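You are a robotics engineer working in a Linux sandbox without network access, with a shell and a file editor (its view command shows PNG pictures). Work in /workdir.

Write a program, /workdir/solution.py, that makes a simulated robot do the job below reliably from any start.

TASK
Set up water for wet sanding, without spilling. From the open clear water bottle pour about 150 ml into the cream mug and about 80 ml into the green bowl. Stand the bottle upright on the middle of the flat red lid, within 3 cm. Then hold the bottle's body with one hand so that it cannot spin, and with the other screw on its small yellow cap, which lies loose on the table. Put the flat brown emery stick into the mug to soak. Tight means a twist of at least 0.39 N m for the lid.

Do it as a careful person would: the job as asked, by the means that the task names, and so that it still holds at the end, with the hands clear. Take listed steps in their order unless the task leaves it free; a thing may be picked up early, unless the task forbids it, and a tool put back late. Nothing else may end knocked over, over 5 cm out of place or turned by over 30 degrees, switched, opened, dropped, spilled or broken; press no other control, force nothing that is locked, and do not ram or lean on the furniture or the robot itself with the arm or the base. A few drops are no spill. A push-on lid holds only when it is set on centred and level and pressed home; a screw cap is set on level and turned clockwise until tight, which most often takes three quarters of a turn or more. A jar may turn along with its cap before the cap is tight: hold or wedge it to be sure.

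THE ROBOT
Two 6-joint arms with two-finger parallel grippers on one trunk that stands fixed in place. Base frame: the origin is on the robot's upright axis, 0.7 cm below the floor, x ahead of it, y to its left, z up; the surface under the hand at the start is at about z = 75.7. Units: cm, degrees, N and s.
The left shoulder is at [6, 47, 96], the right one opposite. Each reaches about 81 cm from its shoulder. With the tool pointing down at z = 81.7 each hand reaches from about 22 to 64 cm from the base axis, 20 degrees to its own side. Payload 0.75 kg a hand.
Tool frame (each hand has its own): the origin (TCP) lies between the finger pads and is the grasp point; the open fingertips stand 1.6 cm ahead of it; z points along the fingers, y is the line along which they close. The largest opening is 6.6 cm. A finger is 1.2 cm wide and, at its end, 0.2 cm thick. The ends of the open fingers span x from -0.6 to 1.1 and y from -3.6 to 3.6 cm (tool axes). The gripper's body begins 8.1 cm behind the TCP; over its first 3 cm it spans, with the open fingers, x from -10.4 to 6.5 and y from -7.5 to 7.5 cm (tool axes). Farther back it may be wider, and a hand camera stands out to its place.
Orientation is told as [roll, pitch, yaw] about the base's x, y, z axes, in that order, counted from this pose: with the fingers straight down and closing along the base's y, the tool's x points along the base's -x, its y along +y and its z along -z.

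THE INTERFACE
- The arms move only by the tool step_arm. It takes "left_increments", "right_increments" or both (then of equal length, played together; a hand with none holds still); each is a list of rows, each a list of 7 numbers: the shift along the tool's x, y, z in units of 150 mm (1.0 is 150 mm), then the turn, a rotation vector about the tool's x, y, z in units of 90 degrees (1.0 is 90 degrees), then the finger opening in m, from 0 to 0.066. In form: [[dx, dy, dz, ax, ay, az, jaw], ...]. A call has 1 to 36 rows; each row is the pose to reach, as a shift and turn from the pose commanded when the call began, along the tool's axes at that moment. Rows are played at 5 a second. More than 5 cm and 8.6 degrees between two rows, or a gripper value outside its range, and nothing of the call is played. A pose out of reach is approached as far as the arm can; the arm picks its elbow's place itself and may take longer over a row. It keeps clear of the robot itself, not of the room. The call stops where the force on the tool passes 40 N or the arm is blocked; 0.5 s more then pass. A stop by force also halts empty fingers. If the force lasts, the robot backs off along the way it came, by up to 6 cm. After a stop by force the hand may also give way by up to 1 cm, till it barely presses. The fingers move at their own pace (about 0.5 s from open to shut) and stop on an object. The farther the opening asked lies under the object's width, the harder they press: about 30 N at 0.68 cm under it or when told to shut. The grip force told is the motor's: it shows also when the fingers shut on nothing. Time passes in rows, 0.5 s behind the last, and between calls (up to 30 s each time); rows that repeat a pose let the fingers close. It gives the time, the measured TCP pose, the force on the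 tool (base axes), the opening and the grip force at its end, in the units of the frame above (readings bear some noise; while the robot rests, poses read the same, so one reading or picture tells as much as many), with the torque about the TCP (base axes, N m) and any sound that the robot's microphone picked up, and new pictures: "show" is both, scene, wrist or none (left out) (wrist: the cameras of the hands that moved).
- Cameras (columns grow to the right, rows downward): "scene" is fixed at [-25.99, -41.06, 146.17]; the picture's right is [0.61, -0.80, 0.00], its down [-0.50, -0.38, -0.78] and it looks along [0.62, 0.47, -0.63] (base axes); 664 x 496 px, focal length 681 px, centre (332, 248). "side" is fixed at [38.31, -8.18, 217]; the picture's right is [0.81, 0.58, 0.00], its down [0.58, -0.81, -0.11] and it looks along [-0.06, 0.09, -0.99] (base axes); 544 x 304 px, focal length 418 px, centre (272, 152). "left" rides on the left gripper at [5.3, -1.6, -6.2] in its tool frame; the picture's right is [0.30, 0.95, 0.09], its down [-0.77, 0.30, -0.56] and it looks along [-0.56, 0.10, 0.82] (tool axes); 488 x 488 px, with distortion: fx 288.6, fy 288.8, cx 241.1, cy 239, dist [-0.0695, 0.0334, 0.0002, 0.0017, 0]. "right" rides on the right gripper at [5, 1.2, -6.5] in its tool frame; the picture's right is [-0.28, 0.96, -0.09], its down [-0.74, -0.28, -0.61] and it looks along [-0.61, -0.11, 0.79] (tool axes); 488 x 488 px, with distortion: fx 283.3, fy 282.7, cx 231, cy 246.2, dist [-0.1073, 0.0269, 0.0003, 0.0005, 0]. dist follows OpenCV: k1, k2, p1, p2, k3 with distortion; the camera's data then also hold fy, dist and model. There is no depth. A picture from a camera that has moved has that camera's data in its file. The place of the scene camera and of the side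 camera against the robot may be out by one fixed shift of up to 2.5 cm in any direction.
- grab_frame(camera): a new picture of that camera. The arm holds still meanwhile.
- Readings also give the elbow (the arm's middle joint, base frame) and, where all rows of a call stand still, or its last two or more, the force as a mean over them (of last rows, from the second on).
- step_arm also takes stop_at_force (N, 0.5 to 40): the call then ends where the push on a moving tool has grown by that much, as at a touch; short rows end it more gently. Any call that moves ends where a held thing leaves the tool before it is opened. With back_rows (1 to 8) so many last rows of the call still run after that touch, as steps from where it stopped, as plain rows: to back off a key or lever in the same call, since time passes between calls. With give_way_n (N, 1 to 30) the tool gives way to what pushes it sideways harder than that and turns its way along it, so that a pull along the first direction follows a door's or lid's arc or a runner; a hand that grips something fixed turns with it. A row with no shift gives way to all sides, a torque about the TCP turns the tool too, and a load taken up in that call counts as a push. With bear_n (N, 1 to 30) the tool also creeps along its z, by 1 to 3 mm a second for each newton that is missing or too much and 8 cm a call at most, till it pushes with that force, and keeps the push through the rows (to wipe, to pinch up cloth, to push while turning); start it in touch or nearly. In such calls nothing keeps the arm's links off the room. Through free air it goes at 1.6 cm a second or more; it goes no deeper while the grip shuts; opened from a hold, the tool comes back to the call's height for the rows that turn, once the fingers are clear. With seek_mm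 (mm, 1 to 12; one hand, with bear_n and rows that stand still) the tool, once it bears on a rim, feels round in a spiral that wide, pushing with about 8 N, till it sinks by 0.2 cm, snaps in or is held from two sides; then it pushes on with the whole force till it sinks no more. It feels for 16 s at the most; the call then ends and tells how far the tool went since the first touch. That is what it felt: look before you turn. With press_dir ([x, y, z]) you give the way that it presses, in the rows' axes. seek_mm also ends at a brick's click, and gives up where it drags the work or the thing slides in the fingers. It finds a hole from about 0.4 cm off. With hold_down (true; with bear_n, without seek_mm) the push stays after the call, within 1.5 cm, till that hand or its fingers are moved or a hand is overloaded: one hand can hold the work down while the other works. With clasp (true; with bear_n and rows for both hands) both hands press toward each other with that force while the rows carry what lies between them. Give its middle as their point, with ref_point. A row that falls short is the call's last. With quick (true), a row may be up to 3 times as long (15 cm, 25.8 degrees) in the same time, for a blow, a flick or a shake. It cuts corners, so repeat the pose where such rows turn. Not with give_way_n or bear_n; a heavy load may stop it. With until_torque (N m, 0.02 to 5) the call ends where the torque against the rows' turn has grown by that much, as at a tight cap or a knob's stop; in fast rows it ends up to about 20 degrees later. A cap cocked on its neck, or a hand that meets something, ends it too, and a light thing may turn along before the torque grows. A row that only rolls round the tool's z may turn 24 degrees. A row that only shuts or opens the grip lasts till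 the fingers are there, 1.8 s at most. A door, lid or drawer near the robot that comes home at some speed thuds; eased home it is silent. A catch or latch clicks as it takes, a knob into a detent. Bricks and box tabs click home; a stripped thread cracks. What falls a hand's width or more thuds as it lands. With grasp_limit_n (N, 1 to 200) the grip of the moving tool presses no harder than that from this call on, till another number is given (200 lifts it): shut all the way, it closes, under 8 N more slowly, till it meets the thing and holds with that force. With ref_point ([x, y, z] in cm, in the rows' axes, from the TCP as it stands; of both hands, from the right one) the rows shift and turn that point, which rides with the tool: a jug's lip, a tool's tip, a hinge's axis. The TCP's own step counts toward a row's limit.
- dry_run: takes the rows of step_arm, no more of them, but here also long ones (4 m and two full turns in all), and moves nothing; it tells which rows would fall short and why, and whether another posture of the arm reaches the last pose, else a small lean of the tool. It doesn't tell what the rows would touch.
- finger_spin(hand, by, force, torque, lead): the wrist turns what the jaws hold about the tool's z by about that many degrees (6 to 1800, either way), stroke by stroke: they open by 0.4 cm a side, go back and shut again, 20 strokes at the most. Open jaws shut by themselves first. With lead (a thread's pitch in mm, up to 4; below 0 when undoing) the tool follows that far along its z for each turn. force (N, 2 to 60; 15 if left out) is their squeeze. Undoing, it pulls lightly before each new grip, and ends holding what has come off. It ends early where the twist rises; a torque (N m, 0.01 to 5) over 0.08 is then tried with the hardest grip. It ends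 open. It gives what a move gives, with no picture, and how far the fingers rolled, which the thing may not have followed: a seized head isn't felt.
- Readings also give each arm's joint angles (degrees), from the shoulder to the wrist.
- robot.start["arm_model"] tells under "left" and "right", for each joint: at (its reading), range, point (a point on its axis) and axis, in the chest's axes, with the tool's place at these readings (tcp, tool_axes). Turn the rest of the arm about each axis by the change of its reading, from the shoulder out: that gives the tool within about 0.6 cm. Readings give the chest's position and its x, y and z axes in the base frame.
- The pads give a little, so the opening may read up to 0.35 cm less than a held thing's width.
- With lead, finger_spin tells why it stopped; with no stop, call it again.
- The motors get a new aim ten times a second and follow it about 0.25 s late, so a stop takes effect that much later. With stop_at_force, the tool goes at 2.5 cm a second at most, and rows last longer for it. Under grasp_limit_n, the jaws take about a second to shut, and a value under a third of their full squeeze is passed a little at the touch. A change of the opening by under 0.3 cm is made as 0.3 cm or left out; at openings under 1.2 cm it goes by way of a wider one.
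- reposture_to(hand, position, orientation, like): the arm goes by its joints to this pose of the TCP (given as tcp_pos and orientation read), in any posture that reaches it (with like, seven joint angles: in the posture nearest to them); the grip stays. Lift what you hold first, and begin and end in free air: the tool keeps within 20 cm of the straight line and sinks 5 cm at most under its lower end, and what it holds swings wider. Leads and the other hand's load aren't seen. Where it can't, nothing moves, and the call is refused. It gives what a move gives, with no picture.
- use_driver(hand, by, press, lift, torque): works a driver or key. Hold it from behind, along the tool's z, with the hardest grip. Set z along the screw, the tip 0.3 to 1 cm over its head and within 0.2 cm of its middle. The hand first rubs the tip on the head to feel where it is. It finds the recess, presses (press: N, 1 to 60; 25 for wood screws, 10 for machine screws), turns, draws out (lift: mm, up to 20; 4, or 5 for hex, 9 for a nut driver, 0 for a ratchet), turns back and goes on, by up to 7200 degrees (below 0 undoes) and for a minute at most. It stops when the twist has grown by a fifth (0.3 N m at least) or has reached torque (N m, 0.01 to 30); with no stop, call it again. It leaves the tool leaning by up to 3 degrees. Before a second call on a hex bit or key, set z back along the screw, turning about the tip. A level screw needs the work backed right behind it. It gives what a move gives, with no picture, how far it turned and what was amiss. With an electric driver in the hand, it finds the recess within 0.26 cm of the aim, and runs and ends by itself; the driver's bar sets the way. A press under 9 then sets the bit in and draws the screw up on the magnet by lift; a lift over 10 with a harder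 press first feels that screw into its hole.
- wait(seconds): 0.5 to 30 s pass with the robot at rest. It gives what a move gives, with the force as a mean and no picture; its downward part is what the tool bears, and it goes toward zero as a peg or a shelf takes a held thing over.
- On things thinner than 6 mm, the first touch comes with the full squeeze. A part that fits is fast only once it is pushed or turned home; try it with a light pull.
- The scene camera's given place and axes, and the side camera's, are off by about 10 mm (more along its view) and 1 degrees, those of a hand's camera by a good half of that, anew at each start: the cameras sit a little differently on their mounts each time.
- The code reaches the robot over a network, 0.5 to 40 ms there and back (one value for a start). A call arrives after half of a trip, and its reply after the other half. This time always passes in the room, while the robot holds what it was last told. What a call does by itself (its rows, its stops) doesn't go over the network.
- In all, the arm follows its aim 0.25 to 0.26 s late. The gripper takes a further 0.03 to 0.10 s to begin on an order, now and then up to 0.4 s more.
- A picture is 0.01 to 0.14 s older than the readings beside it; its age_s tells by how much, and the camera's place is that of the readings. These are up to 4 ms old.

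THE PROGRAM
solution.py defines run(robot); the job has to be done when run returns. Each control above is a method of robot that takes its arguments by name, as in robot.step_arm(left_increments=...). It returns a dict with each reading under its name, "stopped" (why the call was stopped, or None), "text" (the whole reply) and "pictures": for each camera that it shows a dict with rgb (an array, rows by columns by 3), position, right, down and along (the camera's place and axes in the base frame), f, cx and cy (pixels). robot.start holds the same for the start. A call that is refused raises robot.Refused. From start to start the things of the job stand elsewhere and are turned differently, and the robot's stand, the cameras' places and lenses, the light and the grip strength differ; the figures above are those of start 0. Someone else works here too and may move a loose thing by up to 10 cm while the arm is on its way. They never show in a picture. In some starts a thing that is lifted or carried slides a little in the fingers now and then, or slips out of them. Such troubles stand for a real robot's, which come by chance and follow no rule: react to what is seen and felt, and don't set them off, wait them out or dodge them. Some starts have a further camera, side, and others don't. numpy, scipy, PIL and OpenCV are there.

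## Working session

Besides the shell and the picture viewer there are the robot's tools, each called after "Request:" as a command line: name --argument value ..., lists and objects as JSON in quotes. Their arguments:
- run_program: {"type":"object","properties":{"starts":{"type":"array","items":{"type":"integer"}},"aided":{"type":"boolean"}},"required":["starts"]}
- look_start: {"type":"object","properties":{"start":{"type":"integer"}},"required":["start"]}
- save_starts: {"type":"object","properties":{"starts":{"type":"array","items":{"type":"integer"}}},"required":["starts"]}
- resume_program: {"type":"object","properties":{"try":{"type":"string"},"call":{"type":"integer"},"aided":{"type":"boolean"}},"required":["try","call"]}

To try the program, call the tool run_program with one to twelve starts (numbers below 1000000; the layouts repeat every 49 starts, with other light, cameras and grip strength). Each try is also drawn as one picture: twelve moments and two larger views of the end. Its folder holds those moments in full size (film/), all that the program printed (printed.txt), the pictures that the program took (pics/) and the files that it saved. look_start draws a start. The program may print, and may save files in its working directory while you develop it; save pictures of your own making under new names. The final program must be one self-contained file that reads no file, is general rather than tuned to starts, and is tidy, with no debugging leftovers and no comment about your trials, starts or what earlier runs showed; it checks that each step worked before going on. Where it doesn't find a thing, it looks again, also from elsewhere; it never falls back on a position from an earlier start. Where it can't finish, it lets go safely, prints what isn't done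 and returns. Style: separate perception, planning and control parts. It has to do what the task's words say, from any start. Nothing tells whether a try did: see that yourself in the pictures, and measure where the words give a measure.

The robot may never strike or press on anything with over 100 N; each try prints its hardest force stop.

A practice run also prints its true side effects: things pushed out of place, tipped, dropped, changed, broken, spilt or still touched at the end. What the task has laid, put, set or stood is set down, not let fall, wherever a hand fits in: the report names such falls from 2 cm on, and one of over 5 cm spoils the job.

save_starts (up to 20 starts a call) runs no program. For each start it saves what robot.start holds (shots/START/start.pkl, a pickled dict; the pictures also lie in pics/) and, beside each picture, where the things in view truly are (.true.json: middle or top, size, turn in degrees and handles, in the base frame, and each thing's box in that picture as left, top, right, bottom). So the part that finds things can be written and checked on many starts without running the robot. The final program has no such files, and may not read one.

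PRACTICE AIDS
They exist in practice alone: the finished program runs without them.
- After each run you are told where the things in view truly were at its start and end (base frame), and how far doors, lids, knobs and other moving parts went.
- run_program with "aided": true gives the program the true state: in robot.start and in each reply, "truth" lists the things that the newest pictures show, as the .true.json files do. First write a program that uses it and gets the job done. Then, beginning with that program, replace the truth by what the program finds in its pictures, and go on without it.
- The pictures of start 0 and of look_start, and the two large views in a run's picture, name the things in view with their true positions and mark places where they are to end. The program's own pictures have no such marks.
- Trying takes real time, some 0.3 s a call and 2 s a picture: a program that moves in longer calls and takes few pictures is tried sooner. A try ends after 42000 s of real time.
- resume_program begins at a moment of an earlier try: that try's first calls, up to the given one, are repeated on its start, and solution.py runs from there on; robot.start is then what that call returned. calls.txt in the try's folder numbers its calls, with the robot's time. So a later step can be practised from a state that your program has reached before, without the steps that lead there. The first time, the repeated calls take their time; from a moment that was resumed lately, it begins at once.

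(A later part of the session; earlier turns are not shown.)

```bash
cd /workdir/dev; sed -n 200,640p sol.py
```

```text
        """Joint angles with the wrist bent to the side `bend` (+1 or -1); NaN where out of reach."""
        axes = tool[..., :3, :3]
        x, y, z = np.moveaxis(tool[..., :3, 3] - axes[..., 2] * self.hand - self.shoulder, -1, 0)
        far = np.sqrt(x * x + y * y + z * z)
        waist, lean = np.degrees(np.arctan2(y, x)), np.degrees(np.arccos(z / far))
        with np.errstate(invalid="ignore"):
            upper = lean - np.degrees(np.arccos((self.upper**2 + far**2 - self.fore**2) / (2 * self.upper * far)))
            fore = lean + np.degrees(np.arccos((self.fore**2 + far**2 - self.upper**2) / (2 * self.fore * far)))
        w = np.swapaxes(turn(EZ, waist) @ turn(EY, fore), -1, -2) @ axes
        first = np.degrees(np.arctan2(bend * w[..., 1, 2], bend * w[..., 0, 2]))
        pitch = bend * np.degrees(np.arccos(np.clip(w[..., 2, 2], -1, 1)))
        last = np.degrees(np.arctan2(bend * w[..., 2, 1], -bend * w[..., 2, 0]))
        m, shoulder = self.mirror, upper - self.crook
        return np.stack([m * waist, shoulder, fore - shoulder, m * first, pitch, m * last], axis=-1)

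    def margin(self, q):
        """Degrees left to the nearest joint limit; very negative where out of reach."""
        return np.nan_to_num(np.minimum(q - self.low, self.high - q), nan=-99.0).min(axis=-1)


# ---------------------------------------------------------------- perception: single pictures

FINGER_EDGES = np.array([[[1.535, 1.731, -2.0], [0.787, 0.216, 1.6]],
                         [[0.45, 0.0, 1.646], [-0.45, 0.0, 1.646]],
                         [[-0.228, 0.0, 1.6], [-1.501, 0.345, -2.0]]])
FINGER_CORNERS = np.array([[0.8, 0.22, 1.65], [0.8, 0, 1.65], [-0.6, 0, 1.65],
                           [-2.6, 0.6, -5], [-2.6, 3, -4], [1.6, 1.9, -2.4]])

# Each tint is 1 on its thing and 0 around it; r, g and b are logarithms, counted from the cloth's colour.
TINTS = {
    "red": lambda r, g, b: ramp(r - g, 0, 0.8) * ramp(g - b, 0.5, 0.3),
    "green": lambda r, g, b: ramp(g - np.maximum(r, b - 0.05), 0, 0.3),
    "yellow": lambda r, g, b: ramp(g - b, 0, 0.8) * ramp(r - g, -0.25, -0.1),
    "pale yellow": lambda r, g, b: ramp(g - b, 0, 0.4) * ramp(r - g, -0.25, -0.1),
    "cream": lambda r, g, b: ramp(g - b, 0, 0.15),
    "shaded cream": lambda r, g, b: ramp(g - b, 0, 0.12) * (0.6 + 1.2 * ramp(g, 0.3, -0.9)),
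    "tan": lambda r, g, b: ramp(r - b, 0.1, 0.45) * ramp(g - b, 0.05, 0.25),
    "brown": lambda r, g, b: 2 * ramp(b + 2 * (b - g), -0.2, -2),
    "print": lambda r, g, b: ramp(g - np.minimum(r, b), 0.05, 0.3),
    "black": lambda r, g, b: ramp(g, 0, -1.6),
}


class Picture:
    """A picture with its lens and the best known pose of its camera."""

    def __init__(self, source, data, readings, cloth=None):
        self.source, self.rgb = source, np.ascontiguousarray(data["rgb"], np.uint8)
        self.size = np.array(self.rgb.shape[1::-1])
        self.focal = np.array([data["f"], data.get("fy", data["f"])])
        self.centre = np.array([data["cx"], data["cy"]])
        self.distortion = np.array(data.get("dist", np.zeros(5)), float)
        axes = np.array([data["right"], data["down"], data["along"]]).T
        self.frame = pose(data["position"], Rotation.from_matrix(axes).as_matrix())
        self.hidden = np.zeros(self.rgb.shape[:2], np.uint8)
        self.joints = read_joints(readings, source) if source in MIRROR else np.zeros(6)
        self.jaw = readings.get(source + "_opening")
        self.cloth = self.bright_colour()
        if cloth is not None:
            self.cloth = cloth * self.cloth.mean() / cloth.mean()
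        self.tints = {}

    def bright_colour(self):
        pixels = self.rgb[::2, ::2].reshape(-1, 3)
        dimmest = pixels.min(axis=1)
        bright = pixels[dimmest >= np.percentile(dimmest, 75)]
        unclipped = bright[bright.max(axis=1) < 250]
        return np.median(unclipped if len(unclipped) > 800 else bright, axis=0) + 1

    def logarithms(self):
        smooth = cv2.GaussianBlur(self.rgb.astype(np.float32), (0, 0), 0.7)
        return np.moveaxis(np.log(smooth / np.float32(self.cloth) + 0.08), 2, 0)

    def tint(self, colour):
        if colour not in self.tints:
            self.tints[colour] = TINTS[colour](*self.logarithms())
        return self.tints[colour]

    def project(self, points):
        """Pixels of points; those far outside the view are kept just off the picture."""
        local = (points - self.frame[:3, 3]) @ self.frame[:3, :3]
        depth = np.maximum(local[..., 2], norm(local[..., :2], axis=-1) / 1.9 + 1e-6)
        x, y = local[..., 0] / depth, local[..., 1] / depth
        k1, k2, p1, p2, k3 = self.distortion
        r = x * x + y * y
        gain = 1 + r * (k1 + r * (k2 + r * k3))
        bent = [x * gain + 2 * p1 * x * y + p2 * (r + 2 * x * x), y * gain + 2 * p2 * x * y + p1 * (r + 2 * y * y)]
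        return np.stack(bent, axis=-1) * self.focal + self.centre

    def on_plane(self, pixels, height):
        """Where the rays of the pixels meet a level plane; very far off if they do not."""
        lens = np.array([[self.focal[0], 0, self.centre[0]], [0, self.focal[1], self.centre[1]], [0, 0, 1]])
        flat = cv2.undistortPoints(np.asarray(pixels, float).reshape(-1, 1, 2), lens, self.distortion)[:, 0]
        rays = np.c_[flat, np.ones(len(flat))] @ self.frame[:3, :3].T
        length = (height - self.frame[2, 3]) / (rays[:, 2:] + 1e-9)
        return self.frame[:3, 3] + rays * np.where(length > 0, length, 1e4)

    def scale(self, point):
        """Pixels per centimetre at a point."""
        return self.focal[0] / norm(point - self.frame[:3, 3])

    def pixels_for(self, length, frame):
        return int(np.clip(length * self.scale(frame[:3, 3]), 4, 36))

    def shows(self, pixels):
        inside = ((pixels >= 3) & (pixels < self.size - 3)).all(axis=-1)
        column, row = np.moveaxis(np.clip(pixels, 0, self.size - 1).astype(int), -1, 0)
        return inside & (self.hidden[row, column] == 0)

    def hide(self, points, border=4):
        corners = cv2.convexHull(self.project(points).astype(np.int32))
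        cv2.fillConvexPoly(self.hidden, corners, 1)
        cv2.polylines(self.hidden, [corners], True, 1, 2 * border)


def read_joints(readings, side):
    return np.delete(np.array(readings[side + "_joint angles"], float), 2)


def read_tool(readings, side):
    axes = Rotation.from_euler("xyz", readings[side + "_orientation"], degrees=True).as_matrix()
    return pose(readings[side + "_tcp_pos"], axes @ TOOL_DOWN)


def sample(image, pixels):
    column, row = np.moveaxis(pixels.astype(np.float32), -1, 0)
    return cv2.remap(image, column, row, cv2.INTER_LINEAR, borderMode=cv2.BORDER_REPLICATE).astype(float)


def slopes(image, pixels, normals, reach, blur):
    """How fast an image changes on short lines through the pixels, scaled to the height of a step."""
    steps = np.arange(-reach - 2, reach + 2.1, 0.5)
    values = sample(image, pixels[:, None] + steps[:, None] * normals[:, None])
    return steps[4:-4], ndimage.gaussian_filter1d(values, 2 * blur, axis=1, order=1)[:, 4:-4] * 5 * blur


def peaks(steps, values):
    k = np.clip(values.argmax(axis=1), 1, len(steps) - 2)
    before, top, after = (values[np.arange(len(k)), k + i] for i in (-1, 0, 1))
    part = (before - after) / (2 * np.minimum(before - 2 * top + after, -1e-9))
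    return steps[k] + np.clip(part, -1, 1) * (steps[1] - steps[0]), top


def silhouette(picture, frame, body, count):
    """Points on the outline of a convex body, and the outward directions there in the picture."""
    pixels = picture.project(carry(frame, body))
    first = cv2.convexHull(pixels.astype(np.float32), returnPoints=False)[:, 0]
    second = np.roll(first, -1)
    sides = pixels[second] - pixels[first]
    lengths = norm(sides, axis=1) + 1e-9
    ends = np.cumsum(lengths)
    along = (np.arange(count) + 0.5) / count * ends[-1]
    k = np.searchsorted(ends, along)
    part = ((ends[k] - along) / lengths[k])[:, None]
    return body[first[k]] * part + body[second[k]] * (1 - part), sides[k, ::-1] * [1, -1] / lengths[k, None]


class Shape:
    """The convex part of a thing that is traced in pictures, with its origin `lift` over the thing's foot.

    Of a hollow thing only the near side is traced, and its `mouth` if it has one. It takes `proof` whole outlines,
    summed over pictures, to believe that the thing is at a new place.
    """

    def __init__(self, colour, layers, long=False, hollow=False, mouth=None, seed=None, handle=None, proof=0.7):
        points = np.vstack(layers)
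        self.lift = (points[:, 2].min() + points[:, 2].max()) / 2
        self.points, self.mouth, self.handle = (
            None if part is None else np.array(part) - self.lift * EZ for part in (points, mouth, handle))
        self.colour, self.seed, self.long, self.hollow, self.proof = colour, seed or colour, long, hollow, proof
        self.spread = np.array([5, 5, 1, 2, 2, 20 if long else 0.01])

    def outline(self, picture, frame):
        points, normals = silhouette(picture, frame, self.points, 48)
        if self.hollow:
            toward = unit(carry(inv(frame), picture.frame[:3, 3]) - points)
            near = (unit(points * [1, 1, 0]) * toward).sum(axis=1) > -0.25
            points, normals = points[near], normals[near]
        if self.mouth is None:
            return points, normals
        return map(np.vstack, zip((points, normals), silhouette(picture, frame, self.mouth, 40)))


class Fingers:
    """The edges of the fingers, in the tool's frame, as their own hand's camera sees them."""

    colour, long, spread = "black", False, np.array([1.0, 1.0, 1.5, 0.7, 0.7, 0.7])

    def __init__(self, jaw):
        points = np.vstack([np.linspace(a, b, n + 2)[1:-1] for (a, b), n in zip(FINGER_EDGES, (20, 8, 20))])
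        ways = np.repeat(FINGER_EDGES[:, 1] - FINGER_EDGES[:, 0], (20, 8, 20), axis=0)
        points = points + EY * jaw / 2
        self.points, self.ways = np.vstack([points, points * [1, -1, 1]]), np.vstack([ways, ways * [-1, 1, -1]])

    def outline(self, picture, frame):
        here, there = picture.project(carry(frame, np.stack([self.points, self.points + self.ways * 1e-3])))
        return self.points, unit(there - here)[:, ::-1] * [-1, 1]


SHAPES = {
    "lid": Shape("red", [rounded_box(8.45, 2.3, 0.3, 0.1), rounded_box(8.5, 4.8, 3.1, 1.0),
                         rounded_box(8.47, 4.87, 3.0, 2.5)], long=True),
    "bowl": Shape("green", [circle(3.65, 0.3), circle(6.18, 3.7), circle(6.18, 4.15)]),
    "mug": Shape("shaded cream", [circle(3.8, 0.2), circle(3.9, 9.4)], hollow=True, mouth=circle(3.55, 9.4),
                 seed="cream", handle=[[4.8, 0, 8.0], [6.0, 0, 7.9], [7.0, 0, 6.7], [7.1, 0, 5.4], [6.4, 0, 3.9]]),
    "cap": Shape("yellow", [circle(1.57, 0.03), circle(1.53, 1.15), circle(1.4, 1.32)], proof=1.1),
    "bottle": Shape("pale yellow", [circle(1.6, 19.65), circle(1.6, 20.05)], hollow=True, proof=1.2),
    "stick": Shape("brown", [rounded_box(8.0, 0.88, 0.02, z) for z in (0.0, 0.9)], long=True, seed="tan",
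                   handle=[[x, 0, 0.9] for x in range(2, 8)]),
}
CAPPED_BOTTLE = Shape("yellow", [circle(1.6, 19.65), circle(1.53, CAP_SEAT + 1), circle(1.4, CAP_SEAT + 1.15)],
                      hollow=True)
PINCHED_CAP = copy.copy(SHAPES["cap"])
PINCHED_CAP.spread = np.array([5, 5, 1, 8, 8, 0.01])
OUTLINES = {name: shape.points + shape.lift * EZ for name, shape in SHAPES.items()}
OUTLINES["bottle"] = np.vstack([circle(2.9, 0), circle(2.9, 13), circle(1.6, 20), circle(1.3, BOTTLE_HEIGHT)])


class Sighting:
    """A shape fitted to the edges of one picture, starting from a guess of its pose."""

    def __init__(self, picture, shape, guess, reach):
        self.picture, self.shape, self.frame = picture, shape, guess
        self.fit = self.cover = 0.0
        self.slide(reach)
        anchor = self.frame
        for step in [step for step in (20, 12, 8, 5) if step < 0.8 * reach] + [4, 3, 2, 2]:
            if not self.refine(step, anchor):
                self.fit = self.cover = 0.0
                break
        self.in_camera = inv(picture.frame) @ self.frame

    @property
    def place(self):
        """The pose in the base frame, by what is now known of the camera."""
        return self.picture.frame @ self.in_camera

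    @property
    def good(self):
        return self.fit > 0.45 and self.cover > 0.3

    def distance(self, point):
        """How far off a point lies; the line of sight, which one picture tells poorly, counts less."""
        middle = self.in_camera[:3, 3]
        offset = carry(inv(self.picture.frame), point) - middle
        return norm(offset - 0.6 * (offset @ unit(middle)) * unit(middle))

    def edges(self, reach):
        points, normals = self.shape.outline(self.picture, self.frame)
        pixels = self.picture.project(carry(self.frame, points))
        steps, rises = slopes(self.picture.tint(self.shape.colour), pixels, normals, reach, 1.2)
        return points, normals, pixels, steps, -rises

    def slide(self, reach):
        """Shift the guess across the view to where its outline meets the most edges."""
        _, normals, pixels, steps, drops = self.edges(reach)
        drops = ndimage.maximum_filter1d(np.clip(drops, 0, 0.6), 1 + int(reach) // 3, axis=1)
        grid = np.arange(-int(reach), int(reach) + 1)
        shifts = np.stack(np.meshgrid(grid, grid), axis=-1).reshape(-1, 2)
        shifts = shifts[norm(shifts, axis=1) <= reach]
        k = np.clip(np.round((shifts @ normals.T - steps[0]) * 2).astype(int), 0, len(steps) - 1)
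        votes = (drops[np.arange(len(drops)), k] * self.picture.shows(pixels + shifts[:, None])).sum(axis=1)
        best = shifts[np.argmax(votes * (1 - 0.15 * norm(shifts, axis=1) / reach))]
        camera = self.picture.frame
        depth = (self.frame[:3, 3] - camera[:3, 3]) @ camera[:3, 2]
        self.frame = shifted(self.frame, camera[:3, :2] @ (best / self.picture.focal) * depth)

    def refine(self, reach, anchor):
        points, normals, pixels, steps, drops = self.edges(reach)
        offsets, strength = peaks(steps, drops * (1 - 0.3 * (steps / reach) ** 2))
        found = pixels + offsets[:, None] * normals
        steps, changes = slopes(self.picture.rgb, found, normals, 2, 0.6)
        found = found + peaks(steps, norm(changes, axis=2))[0][:, None] * normals
        shown = self.picture.shows(found)
        valid = shown & (strength > 0.15)
        if valid.sum() < 8:
            return False
        for _ in range(2):
            nudged = self.frame @ small_pose(np.vstack([np.zeros(6), np.eye(6) * 1e-3]))
            gaps = ((self.picture.project(carry(nudged, points)) - found) * normals).sum(axis=-1)
            weights = np.sqrt(valid / (1 + (gaps[0] / (0.25 * reach)) ** 2))
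            self.equations = np.c_[(gaps[1:] - gaps[0]).T * 1e3, gaps[0]] * weights[:, None]
            prior = np.c_[np.eye(6), small_vector(inv(anchor) @ self.frame)] * (reach / self.shape.spread)[:, None]
            both = np.vstack([self.equations, prior])
            change = -np.linalg.lstsq(both[:, :6], both[:, 6], rcond=None)[0]
            self.frame = self.frame @ small_pose(change)
            self.equations[:, 6] += self.equations[:, :6] @ change
        matched = (valid & (np.abs(gaps[0]) < 0.8 + 0.025 * self.picture.scale(self.frame[:3, 3]))).sum()
        self.fit, self.cover = matched / shown.sum(), matched / len(points)
        return True

    def constraint(self, floor):
        """Six linear equations in the shape's offset from this fit, which trust it no further than `floor`."""
        rows = np.linalg.qr(self.equations, mode="r")[:6]
        blur = rows[:, :6] * floor
        return np.linalg.solve(np.linalg.cholesky(np.eye(6) + blur @ blur.T), rows)


def blobs(picture, shape, height, level):
    """Middle, long direction and relative size of each patch of the shape's colour, laid out at its height."""
    mask = ((picture.tint(shape.seed) > level) & (picture.hidden == 0)).astype(np.uint8)
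    mask = cv2.morphologyEx(mask, cv2.MORPH_CLOSE, np.ones((3, 3), np.uint8))
    for contour in cv2.findContours(mask, cv2.RETR_LIST, cv2.CHAIN_APPROX_SIMPLE)[0]:
        hull = cv2.convexHull(contour)
        moments = cv2.moments(hull)
        if moments["m00"] < 20 or cv2.contourArea(contour, True) > 0:
            continue
        middle = picture.on_plane([moments["m10"] / moments["m00"], moments["m01"] / moments["m00"]], height)[0]
        if middle[0] > 12 and np.hypot(middle[0], max(abs(middle[1]) - 45, 0)) < 90:
            rim = picture.on_plane(hull[:, 0], height)[:, :2]
            _, (length, width), yaw = cv2.minAreaRect(rim.astype(np.float32))
            frame = pose(middle, turn(EZ, (yaw if length > width else yaw + 90) if shape.long else 0.0))
            whole = cv2.convexHull(picture.project(carry(frame, shape.points)).astype(np.float32))
            yield frame, moments["m00"] / max(cv2.contourArea(whole), 1)


def search(picture, name, around, within):
    """Sightings at every place around a point where the picture may show the thing."""
    shape, guesses = SHAPES[name], []
    for level in (0.6, 0.25) if shape.hollow else (0.55,):
        for frame, size in blobs(picture, shape, around[2] + shape.lift, level):
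            if (0.15 if name == "stick" else 0.3) < size < 3 and norm(frame[:2, 3] - around[:2]) < within:
                for along in (-4, 0, 4) if name == "stick" else (0,):
                    guess = frame @ pose(EX * along)
                    if all(norm(guess[:3] - other[:3]) > 0.7 for other in guesses):
                        guesses.append(guess)
    found = [Sighting(picture, shape, guess, picture.pixels_for(2, guess)) for guess in guesses[:30]]
    return [sighting for sighting in found if sighting.good]


def arc(radius, height, half_angle, count):
    return turn(EZ, np.linspace(-half_angle, half_angle, count)) @ [-radius, 0, height]


# Points on the label's two green borders and on the neck ring, then points just beside them.
BOTTLE_MARKS = np.vstack([arc(2.9, 6.15, 55, 14), arc(2.9, 11.55, 55, 22), arc(1.6, 19.85, 95, 14),
                          arc(2.9, 5.95, 55, 14), arc(2.9, 11.33, 55, 22), arc(1.95, 19.85, 95, 14)])


def bottle_in_hand(picture, expected):
    """The frame of the bottle, which may have slid or tipped between the fingers, and how clearly it shows."""
    def frames(changes):
        return expected @ pose(10 * EZ) @ small_pose(changes) @ pose(-10 * EZ)

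    def votes(changes):
        pixels = picture.project(carry(frames(changes), BOTTLE_MARKS))
        on, beside = np.split(np.where(picture.shows(pixels), sample(picture.tint("print"), pixels), np.nan), 2, axis=1)
        return np.nan_to_num(on - beside).mean(axis=1) - changes**2 @ [0.04, 0.1, 0.002, 0.002, 0.0004, 0]

    def best_from(depth):
        changes = np.column_stack(combinations(depth, 0, np.arange(-4, 3, 0.12), 0, np.arange(-12, 13, 1.5), 0))
        for size in (1, 1, 0.6, 0.6, 0.3, 0.3, 0.15, 0):
            changes = changes[votes(changes).argmax()] + size * nudges
        return changes[0]

    nudges = np.column_stack(combinations(*[[-1, 0, 1]] * 5, 0)) * [0.2, 0.1, 0.1, 1, 1, 0]
    bests = np.array([best_from(depth) for depth in np.arange(-1.8, 1.3, 0.3)])
    return frames(bests[votes(bests).argmax()]), votes(bests).max()


def seen_in_hand(picture, name, expected):
    """The frame at the foot of a held thing as its hand's camera shows it, or None."""
    if name == "bottle":
        frame, clearness = bottle_in_hand(picture, expected)
        return frame if clearness > 0.2 else None
    shape = SHAPES[name]
    sighting = Sighting(picture, shape, expected @ pose(shape.lift * EZ), 24)
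    picture.hide(carry(sighting.frame, shape.points), 3)
    return sighting.frame @ pose(-shape.lift * EZ) if sighting.good else None


def shows_stick(pictures, mug):
    """Whether some spot over the mug has the colour of bare wood in all the pictures."""
    spots = mug + np.column_stack(combinations(*[np.arange(-6, 6.1, 0.2)] * 2, (11, 12.5)))
    return np.min([sample(p.tint("tan"), p.project(spots)[None]) for p in pictures], axis=0).max() > 0.3


# ---------------------------------------------------------------- perception: water in a vessel

def volume_below(vessel, level):
    heights, radii = INSIDES[vessel].T
    slices = np.linspace(heights[0], max(level, heights[0]), 50)
    return np.pi * np.mean(np.interp(slices, heights, radii) ** 2) * (slices[-1] - slices[0])


class Gauge:
    """Reads a vessel's content from a camera at rest: the water's grey climbs the far wall.

    `first` is a picture from before, when the vessel held `content`.
    """

    def __init__(self, vessel, foot, first, content):
        self.vessel, self.content, self.cloth = vessel, content, first.cloth
        self.frame = pose(foot + SHAPES[vessel].lift * EZ)
        (floor, _), (top, mouth) = INSIDES[vessel][[0, -1]]
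        eye, self.heights = first.frame[:3, 3] - foot, np.arange(floor - 0.4, top - 0.3, 0.03)
        wall = np.array([arc(np.interp(h, *INSIDES[vessel].T), h, 60, 40) for h in self.heights])
        wall = wall @ turn(EZ, -heading(eye))
        in_mouth = wall + (eye - wall) * (top - wall[..., 2:]) / (eye[2] - wall[..., 2:])
        self.pixels = first.project(foot + wall)
        self.seen = (norm(in_mouth[..., :2], axis=-1) < mouth - 0.2) & first.shows(self.pixels)
        self.before = self.colours(first)

    def colours(self, picture):
        smooth = cv2.GaussianBlur(picture.rgb.astype(np.float32), (0, 0), 0.8)
        return np.log(sample(smooth, self.pixels) / self.cloth + 0.04) @ WALL_COLOURS[self.vessel]

    def shows_vessel(self, picture):
        sighting = Sighting(picture, SHAPES[self.vessel], self.frame, picture.pixels_for(1.2, self.frame))
        return sighting.cover > 0.25 and sighting.distance(self.frame[:3, 3]) < 1.0

    def read(self, picture):
        seen = self.seen & picture.shows(self.pixels)
        blur = 1.5 / np.median(norm(np.diff(self.pixels, axis=0), axis=-1))
        rises = ndimage.gaussian_filter1d(self.colours(picture) - self.before, blur, axis=0, order=1) * 3.5 * blur
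        edges = np.ma.median(np.ma.masked_array(rises, ~seen), axis=1).filled(0)
        edges = edges * ramp(seen.sum(axis=1), 6, 14)
        faintest = np.interp(picture.scale(self.frame[:3, 3]), (4, 6.5), (0.022, 0.055))
        level = self.heights[edges.argmax()] if edges.max() > faintest else 0
        return max(self.content, volume_below(self.vessel, level))


def trend(readings):
    """The content and its growth from picture to picture, with the waves evened out."""
    recent = [content for content in readings[-5:] if content > 0]
    if len(recent) < 2:
        return readings[-1], 0.0
    flow = np.clip(np.polyfit(range(len(recent)), recent, 1)[0], 0, 12)
    return np.mean(recent) + flow * (len(recent) - 1) / 2, flow


# ---------------------------------------------------------------- perception: the world from many pictures

GRID = np.dstack(np.mgrid[10:100, -105:105]).astype(float)


class Mark:
    """One resting place of a thing: x, y, height of its foot over the table, and yaw."""

    def __init__(self, name, where):
        self.name, self.where, self.sightings = name, np.array(where, float), []
```

```bash
cd /workdir/dev; sed -n 640,1060p sol.py
```

```text
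        self.name, self.where, self.sightings = name, np.array(where, float), []
        self.expected = self.where.copy()


class World:
    """Where the things are, found together with the errors of the cameras and of the arms' readings."""

    SOURCES = ("left", "right", "scene", "side")
    # Likely errors of a source: joint offsets, pose of the arm's base, pose of the camera on its mount.
    ARM_ERRORS = [0.8, 0.8, 0.8, 2.5, 2.5, 2.5, 0.4, 0.4, 0.3, 0.35, 0.35, 0.01, 0.5, 0.5, 0.9, 0.5, 0.5, 0.5]
    FIXED_ERRORS = [1e-3] * 12 + [1.6, 1.6, 2.0, 0.8, 0.8, 0.8]
    POSTURE_ERRORS = [0.08, 0.08, 0.08, 0.25, 0.25, 0.25]
    SHAPE_ERRORS = np.array([0.04, 0.04, 0.04, 0.7, 0.7, 0.5])

    def __init__(self, kinematics):
        self.kinematics = kinematics
        self.mounts, self.cloths = {}, {}
        self.errors = np.zeros((len(self.SOURCES), 18))
        self.table = np.array([[NOMINAL_TABLE]])
        self.marks, self.places, self.fingers = [], {}, {}
        self.slack, self.newest = {}, {}
        self.shapes, self.handles = dict(SHAPES), {}
        self.free_spots, self.clutter, self.margin = None, None, 0.0

    @property
    def table_height(self):
        return self.table[0, 0]

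    def tool(self, side, joints):
        """The tool's true pose at these joint readings."""
        offsets, base, slack = self.arm_errors(side)
        return base @ self.kinematics[side].forward(joints + offsets) @ slack

    def arm_errors(self, side):
        errors, shoulder = self.errors[self.SOURCES.index(side)], self.kinematics[side].shoulder
        slack = self.slack.get(self.newest.get(side), np.zeros(6))
        return errors[:6], pose(shoulder) @ small_pose(errors[6:12]) @ pose(-shoulder), small_pose(slack)

    def mount(self, source):
        return self.mounts[source] @ small_pose(self.errors[self.SOURCES.index(source), 12:])

    def holders(self, pictures, slack):
        """The pose of what carries the camera, for each of the pictures."""
        frames = np.tile(np.eye(4), (len(pictures), 1, 1))
        for side, arm in self.kinematics.items():
            own = [i for i, picture in enumerate(pictures) if picture.source == side]
            if own:
                offsets, base, _ = self.arm_errors(side)
                frames[own] = base @ arm.forward([pictures[i].joints + offsets for i in own]) @ small_pose(slack[own])
        return frames

    def develop(self, source, data, readings):
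        """Turn a camera's reply into a picture that knows its pose and what its fingers hide."""
        picture = Picture(source, data, readings, self.cloths.get(source))
        holder = read_tool(readings, source) if source in MIRROR else np.eye(4)
        self.mounts.setdefault(source, inv(holder) @ picture.frame)
        self.newest[source] = picture
        holder = self.holders([picture], np.zeros((1, 6)))[0]
        picture.frame = holder @ self.mount(source)
        if source in MIRROR:
            if not self.cloths:
                holder = picture.frame @ self.find_fingers(picture, holder).in_camera
            for sign in (1, -1):
                picture.hide(carry(holder, (FINGER_CORNERS + EY * picture.jaw / 2) * [1, sign, 1]))
        return picture

    def find_fingers(self, picture, tool):
        """The clearest sighting so far of a hand's fingers, which tells how its camera sits."""
        guesses = shifted(tool, np.outer(np.linspace(-2.1, 2.1, 7), picture.frame[:3, 2]))
        found = [Sighting(picture, Fingers(picture.jaw), guess, 36) for guess in guesses]
        self.fingers[picture.source] = max([self.fingers.get(picture.source, found[0]), *found], key=lambda s: s.fit)
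        return self.fingers[picture.source]

    def foot(self, name):
        x, y, height, _ = self.places[name].where
        return np.array([x, y, self.table_height + height])

    def frame(self, name):
        return pose(self.foot(name) + self.shapes[name].lift * EZ, turn(EZ, self.places[name].where[3]))

    def stand(self, name):
        """The frame at a thing's foot, with x toward its handle."""
        return pose(self.foot(name), turn(EZ, self.handles.get(name, self.places[name].where[3])))

    def put(self, name, x, y, height=0.0, yaw=0.0):
        """Begin a new resting place, which pictures have yet to pin down."""
        self.places[name] = Mark(name, [x, y, height, yaw if SHAPES[name].long else 0.0])
        self.marks.append(self.places[name])

    def ground(self, name, point):
        """How high over the table a thing stands at a point."""
        if name == "lid" or "lid" not in self.places:
            return 0.0
        return LID_HEIGHT * (footprint_gap(point, self.stand("lid"), *BLOCKS["lid"][:3]) < -1)

    def supposing(self, name, *where, margin=0.0):
        """A world for planning, in which one thing stands elsewhere and all are larger by a margin."""
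        world = copy.copy(self)
        world.places, world.marks, world.margin = dict(self.places), [], margin
        world.put(name, *where)
        return world

    def track(self, name, pictures, tolerance):
        """Sightings of a thing at the place where it is believed to be."""
        shape, guess, found = self.shapes[name], self.frame(name), []
        for picture in pictures:
            if picture.shows(picture.project(carry(guess, shape.points))).mean() > 0.35:
                found.append(Sighting(picture, shape, guess, picture.pixels_for(tolerance, guess)))
        return [s for s in found if s.good and s.distance(guess[:3, 3]) < tolerance]

    def discover(self, name, pictures, tolerance, within):
        """The best set of sightings, one to a picture, that agree on a place."""
        last = self.foot(name) if name in self.places else self.table_height * EZ
        found = [s for picture in pictures for s in search(picture, name, last, within)]
        found = sorted((s for s in found if not self.explained(s)), key=lambda s: s.cover)
        groups = [list({s.picture: s for s in found if s.distance(seed.place[:3, 3]) < tolerance}.values())
                  for seed in found]
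        return max(groups, key=support, default=[])

    def explained(self, sighting):
        """Whether another thing was sighted better at the same spot of the same picture."""
        ray = sighting.in_camera[:3, 3]
        return any(other.picture is sighting.picture and other.shape is not sighting.shape
                   and other.cover > sighting.cover - 0.1 and angle_between(ray, other.in_camera[:3, 3]) < 1
                   for mark in self.places.values() for other in mark.sightings)

    def observe(self, name, pictures, within, tolerance=1.2, needed=0.5):
        """Add what the pictures show of a thing, which may have been moved, and return those sightings.

        A long thing that was moved lengthwise still half fits its old place.
        """
        found = self.track(name, pictures, tolerance) if name in self.places else []
        if support(found) < needed or (SHAPES[name].long and all(sighting.fit < 0.75 for sighting in found)):
            elsewhere = self.discover(name, pictures, tolerance, within)
            if support(elsewhere) >= max(needed, SHAPES[name].proof, 1.3 * support(found)):
                found, best = elsewhere, max(elsewhere, key=lambda s: s.cover).place
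                self.put(name, *best[:2, 3], self.ground(name, best[:3, 3]), heading(best[:3, 0]))
        if found:
            mark = self.places[name]
            mark.sightings = [s for s in mark.sightings if s.picture not in pictures] + found
        return found

    def find_handle(self, name, pictures):
        """Note the direction of the mug's handle, or of the stick's bare wooden end."""
        shape, frame = SHAPES[name], self.frame(name)
        turns = np.arange(0, 360, 180 if shape.long else 10)
        votes = np.zeros(len(turns))
        for sighting in self.places[name].sightings:
            picture = sighting.picture
            if picture in pictures:
                pixels = picture.project(carry(frame @ pose(axes=turn(EZ, turns)), shape.handle))
                tint = picture.tint(shape.seed).copy()
                if shape.hollow:
                    body = cv2.convexHull(picture.project(carry(frame, shape.points)).astype(np.int32))
                    cv2.fillConvexPoly(tint, body, 0.3)
                votes += ((np.minimum(sample(tint, pixels), 0.8) - 0.3) * picture.shows(pixels)).sum(axis=1)
        self.handles[name] = self.places[name].where[3] + turns[votes.argmax()]

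    def adjust(self, rounds=3):
        """Robust least squares over all sightings so far."""
        marks = [mark for mark in self.marks if mark.sightings]
        sightings = [s for mark in marks for s in mark.sightings] + list(self.fingers.values())
        if not marks:
            return
        pictures = list(dict.fromkeys(s.picture for s in sightings))
        view = np.array([pictures.index(s.picture) for s in sightings])
        source = np.array([self.SOURCES.index(s.picture.source) for s in sightings])
        owner = np.array([i for i, mark in enumerate(marks) for _ in mark.sightings] + [0] * len(self.fingers))
        things = len(sightings) - len(self.fingers)
        lifts = np.outer([s.shape.lift for s in sightings[:things]], EZ)
        where, expected = np.array([m.where for m in marks]), np.array([m.expected for m in marks])
        slack = np.array([self.slack.get(picture, np.zeros(6)) for picture in pictures])
        yaws = np.array([heading(s.place[:3, 0]) for s in sightings[:things]])
        flips = 180 * np.round((yaws - where[owner[:things], 3]) / 180)
        seen = inv([s.in_camera for s in sightings])
        rules = np.array([s.constraint(self.SHAPE_ERRORS) for s in sightings])

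        def misfits():
            frames = self.holders(pictures, slack)[view]
            mounts = np.array([self.mount(name) if name in self.mounts else np.eye(4) for name in self.SOURCES])
            cameras, at = frames @ mounts[source], where[owner[:things]]
            frames[:things] = pose(at[:, :3] + lifts + self.table_height * EZ, turn(EZ, at[:, 3] + flips))
            return breaches(rules, seen @ inv(cameras) @ frames)

        likely = [[5, 5, 0.13 if m.expected[2] > 0 else 0.03, 30 if SHAPES[m.name].long else 0.01] for m in marks]
        solve_blocks(misfits, rounds, [
            (self.errors, source, 0, [self.ARM_ERRORS] * 2 + [self.FIXED_ERRORS] * 2),
            (slack, view, 0, self.POSTURE_ERRORS),
            (where, owner, expected, likely),
            (self.table, 0 * view, NOMINAL_TABLE, 2.0)])
        for mark, values in zip(marks, where):
            mark.where = values
        self.slack = dict(zip(pictures, slack))
        self.place_cameras(pictures)

    def place_cameras(self, pictures):
        slack = np.array([self.slack.get(picture, np.zeros(6)) for picture in pictures])
        for picture, holder in zip(pictures, self.holders(pictures, slack)):
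            picture.frame = holder @ self.mount(picture.source)

    def build(self, pictures):
        """Find all things afresh: the large ones first, which correct the cameras for the small ones."""
        self.marks, self.places = [], {}
        for names, tolerance in ((("lid", "bowl"), 8.0), (("mug", "cap"), 3.0), (SHAPES, 1.5), (SHAPES, 0.8)):
            for name in names:
                self.observe(name, pictures, np.inf, tolerance, needed=1.0)
            self.adjust(6)
            self.place_cameras(pictures)

    def map_table(self, pictures):
        """Find the bare cloth among the things of the job, and the distances to the clutter around them."""
        cells, layers = np.dstack([GRID, np.full(GRID.shape[:2], self.table_height)]), []
        for picture in pictures:
            pixels = picture.project(cells)
            r, g, b = (sample(layer, pixels) for layer in picture.logarithms())
            layers.append(np.ma.masked_array([r - g, g - b, g], [~picture.shows(pixels)] * 3))
        red, yellow, bright = np.ma.median(np.ma.stack(layers), axis=0)
        odd = (abs(red) > 0.12) | (abs(yellow) > 0.055) | (bright < -0.6)
        near = np.min([footprint_gap(cells, self.stand(name), *BLOCKS[name][:3]) for name in self.places], axis=0)
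        known = (near < 4.5) | (GRID[..., 0] < BENCH_EDGE + 6)
        small = odd.filled(False) & ~known
        large = ndimage.binary_opening(ndimage.binary_fill_holes(small), np.ones((5, 5)))
        self.clutter = [(ndimage.distance_transform_edt(~small), 1.5), (ndimage.distance_transform_edt(~large), 6.0)]
        among = np.zeros(GRID.shape[:2], np.uint8)
        corners = np.array([(self.foot(name)[:2] - GRID[0, 0])[::-1] for name in self.places], np.int32)
        cv2.fillConvexPoly(among, cv2.convexHull(corners), 1)
        among = ndimage.distance_transform_edt(1 - among) < 3
        self.free_spots = cells[among & (self.clutter[0][0] > 4)]

    def learn_cloth(self, pictures):
        """Keep the cloth's colour in each camera, for pictures that show little of it."""
        for source in self.mounts:
            own = [picture for picture in pictures if picture.source == source]
            self.cloths[source] = np.median([unit(picture.cloth) for picture in own], axis=0)


def support(sightings):
    return sum(sighting.cover for sighting in sightings)


def cap_on_neck(pictures, expected, bottle):
    """The frame at the cap's foot, counted from its seat, by how it lies to the neck ring in each of the pictures."""
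    found, ring = [], SHAPES["bottle"]
    for picture in pictures:
        reach = picture.pixels_for(0.9, expected)
        pair = [Sighting(picture, PINCHED_CAP, expected @ pose(PINCHED_CAP.lift * EZ), reach)]
        picture.hide(carry(pair[0].frame, PINCHED_CAP.points), 1)
        pair.append(Sighting(picture, ring, bottle @ pose(ring.lift * EZ), reach))
        found += pair * all(sighting.good for sighting in pair)
    if not found:
        raise Failed("the cap is not seen at the neck")
    change, slack, view = np.zeros((1, 6)), np.zeros((len(found) // 2, 3)), np.arange(len(found)) // 2
    rules = np.array([sighting.constraint(np.repeat([0.02, 1], 3)) for sighting in found])

    def misfits():
        frames = [expected @ small_pose(change[0]) @ pose(PINCHED_CAP.lift * EZ), bottle @ pose(ring.lift * EZ)]
        return breaches(rules, inv([s.frame for s in found]) @ shifted(np.array(frames * len(slack)), slack[view]))

    solve_blocks(misfits, 6, [(change, 0 * view, 0, [0.5, 0.5, 0.5, 3, 8, 0.01]), (slack, view, 0, 0.3)])
    return shifted(expected @ small_pose(change[0]), -carry(bottle, CAP_SEAT * EZ))


def is_seated(cap):
    """Whether the cap's edge is well under the rim all round."""
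    return carry(cap, circle(1.4, 0))[:, 2].max() < 0.2 and norm(cap[:2, 3]) < 0.5


def breaches(rules, offsets):
    """How far the offsets of shapes from their sightings break those sightings' constraints."""
    return np.einsum("nij,nj->ni", rules[..., :6], small_vector(offsets)) + rules[..., 6]


def solve_blocks(misfits, rounds, groups):
    """Gauss-Newton steps with outlier weights, changing the unknowns in place.

    A group is: unknowns (blocks by entries), the block that each misfit hangs on, expected values, likely errors.
    """
    for left in range(rounds, 0, -1):
        base, columns = misfits(), []
        for values, block, _, _ in groups:
            slope = np.zeros(base.shape + values.shape)
            for k in range(values.shape[1]):
                values[:, k] += 1e-4
                slope[np.arange(len(base)), :, block, k] = (misfits() - base) * 1e4
                values[:, k] -= 1e-4
            columns.append(slope.reshape(base.shape + (-1,)))
        weights = 1 / np.sqrt(1 + (base**2).sum(axis=1, keepdims=True) / (9 * 4.0 ** max(left - 3, 0)))
        slope = (np.concatenate(columns, axis=2) * weights[..., None]).reshape(base.size, -1)
        stiffness = np.concatenate([np.broadcast_to(likely, v.shape).ravel() ** -2.0 for v, _, _, likely in groups])
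        strain = np.concatenate([(values - expected).ravel() for values, _, expected, _ in groups])
        step = np.linalg.solve(slope.T @ slope + np.diag(stiffness),
                               slope.T @ (base * weights).ravel() + stiffness * strain)
        for values, _, _, _ in groups:
            values -= step[:values.size].reshape(values.shape)
            step = step[values.size:]


# ---------------------------------------------------------------- planning: postures and routes

OPEN = 6.6
PARKED = np.array([10.0, -35.0, 115.0, 0.0, 70.0, 0.0])

# Balls (x, y, z, radius) that cover the hand, in the tool's frame, and what it carries, in that thing's frame.
FINGER_BALLS = np.array([[0, 0.2, 1.0, 0.55], [0, 0.45, -0.3, 1.0], [0, 0.9, -2.3, 1.7], [0, 1.3, -5.6, 2.8]])
HAND_BALLS = np.array([[0, 5.6, -9.3, 2.6], [0, -5.6, -9.3, 2.6], [0, 0, -11.6, 3.6], [0, 0, -15.5, 3.4],
                       [0, 0, -20, 3.6], [-4.5, 0, -12.5, 2.6], [-8, 0, -11, 3.2], [5.2, 0, -7.3, 2.6]])
NO_BALLS = np.zeros((0, 4))
LOAD_BALLS = {"bottle": np.array([[0, 0, 2.5, 3.7], [0, 0, 8, 3.3], [0, 0, 13, 3.3], [0, 0, 17, 2.0]]),
              "stick": np.array([[x, 0, 0.5, 0.9] for x in np.linspace(-7.2, 7.2, 7)])}

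Plan = namedtuple("Plan", "cost side index tools joints", defaults=(np.inf, None, None, None, None))


def cheapest(plans):
    return min([Plan(), *plans], key=lambda plan: plan.cost)


class Limb:
    """An arm's shape and state. `grip` is the tool's pose in the frame of the thing held, which is `load`."""

    def __init__(self, side, world):
        self.side, self.world, self.kinematics = side, world, world.kinematics[side]
        self.joints, self.opening = PARKED, OPEN
        self.hold(None, None)

    def hold(self, name, grip):
        self.load, self.grip, self.cargo = name, grip, NO_BALLS
        if name in LOAD_BALLS:
            self.cargo = np.c_[carry(inv(grip), LOAD_BALLS[name][:, :3]), LOAD_BALLS[name][:, 3]]
        return self

    def supposing(self, **state):
        limb = copy.copy(self)
        vars(limb).update(state)
        return limb

    @property
    def tool(self):
        return self.world.tool(self.side, self.joints)

    @property
    def held(self):
        """The frame at the foot of the thing held."""
        return self.tool @ inv(self.grip)

    @property
    def bend(self):
        return 1 if self.joints[4] > 0 else -1

    def solve(self, tools, bend):
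        offsets, base, slack = self.world.arm_errors(self.side)
        return self.kinematics.inverse(inv(base) @ tools @ inv(slack), bend) - offsets

    def balls(self, joints):
        """Centres and radii of the balls that cover the arm, and the tool's pose."""
        offsets, base, slack = self.world.arm_errors(self.side)
        elbow, wrist, tool = self.kinematics.links(joints + offsets)
        tool = base @ tool @ slack
        finger = FINGER_BALLS + [0, self.opening / 2, 0, 0]
        hand = np.vstack([finger, finger * [1, -1, 1, 1], HAND_BALLS, self.cargo])
        links = [elbow + (end - elbow) * part for end, parts in
                 ((wrist, (0.2, 0.4, 0.6, 0.8)), (self.kinematics.shoulder, (0, 0.22, 0.44))) for part in parts]
        centres = np.concatenate([carry(tool, hand[:, :3]), np.stack(links, axis=-2)], axis=-2)
        return centres, np.r_[hand[:, 3], [3.8] * 4, [4.5] * 3], tool

    def droop(self, joints):
        """Degrees by which the shoulder sags under the arm and its load."""
        _, wrist, tool = self.kinematics.links(joints)
        levers = [norm((point - self.kinematics.shoulder)[..., :2], axis=-1) for point in (wrist, tool[..., :3, 3])]
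        return 0.036 * levers[0] + 0.014 * levers[1] * (self.load == "bottle") - 0.3

    def strain(self, joints):
        """How awkward postures are: near a joint's limit, stretched out, folded up or heavy on the shoulder."""
        margin, elbow = self.kinematics.margin(joints), joints[..., 2]
        cost = 2 * ramp(margin, 15, 3) + 9 * ramp(elbow, 75, 25) ** 2 + 2 * ramp(elbow, 145, 165)
        if self.load == "bottle":
            cost = cost + 15 * ramp(self.droop(joints), 2.1, 2.7) ** 2
        return np.where((margin > 3) & (elbow > 25), cost, np.inf)


class Room:
    """What an arm has to keep clear of: table, bench, things, clutter and, if given, the other arm."""

    def __init__(self, world, ignore=(), other=None):
        self.world = world
        self.blocks = [(world.stand(name), *BLOCKS[name]) for name in world.places if name not in ignore]
        if "bottle" in set(world.places) - set(ignore):
            self.blocks += [(world.stand("bottle"), 0, 0, radius, height) for radius, height in BOTTLE_TOP]
        if "mug" in world.handles:
            self.blocks.append((world.stand("mug") @ pose(EX * 5.8), 1.2, 0, 0.9, 8.6))
        self.blocks += [(pose(), BENCH_EDGE, 61, 0, BENCH_TOP), (pose(EX * -20), 0, 0, 8, 200)]
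        self.blocks += [(pose(arm.shoulder), 0, 0, 7, 3) for arm in world.kinematics.values()]
        for sign in (1, -1):
            unseen = max([64] + [sign * world.foot(name)[1] + 28 for name in world.places])
            self.blocks.append((pose(sign * (unseen + 50) * EY), 200, 50, 0, 200))
        centres, radii, _ = other.balls(other.joints) if other else np.zeros((3, 0))
        self.other = list(zip(centres.reshape(-1, 3), itertools.cycle(radii)))

    def gaps(self, points):
        """Distance from points to what stands on the table or beside it."""
        gaps = np.full(points.shape[:-1], np.inf)
        for stand, *footprint, height in self.blocks:
            level, over = footprint_gap(points, stand, *footprint), points[..., 2] - stand[2, 3] - height
            gaps = np.minimum(gaps, np.hypot(np.maximum(level, 0), np.maximum(over, 0)))
        for centre, radius in self.other:
            gaps = np.minimum(gaps, norm(points - centre, axis=-1) - radius - 1.5)
        return gaps - self.world.margin

    def clutter_gaps(self, points):
        gaps, cells = np.full(points.shape[:-1], np.inf), np.moveaxis(points[..., :2] - GRID[0, 0], -1, 0)
        for distances, height in self.world.clutter or ():
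            level = ndimage.map_coordinates(distances, cells, order=1, cval=99.0)
            gaps = np.minimum(gaps, np.hypot(level, np.maximum(points[..., 2] - self.world.table_height - height, 0)))
        return gaps

    def rate(self, limb, joints):
        """For each posture: the least clearance, a cost for being close to things, and the tool's pose."""
        centres, radii, tool = limb.balls(joints)
        floor = self.world.table_height + (0 if self.world.clutter else BOTTLE_HEIGHT + 3)
        gaps = np.minimum(self.gaps(centres), centres[..., 2] - floor) - radii
        crowding = np.exp(-np.maximum(np.minimum(gaps, self.clutter_gaps(centres) - radii + 0.5), 0)).sum(axis=-1)
```

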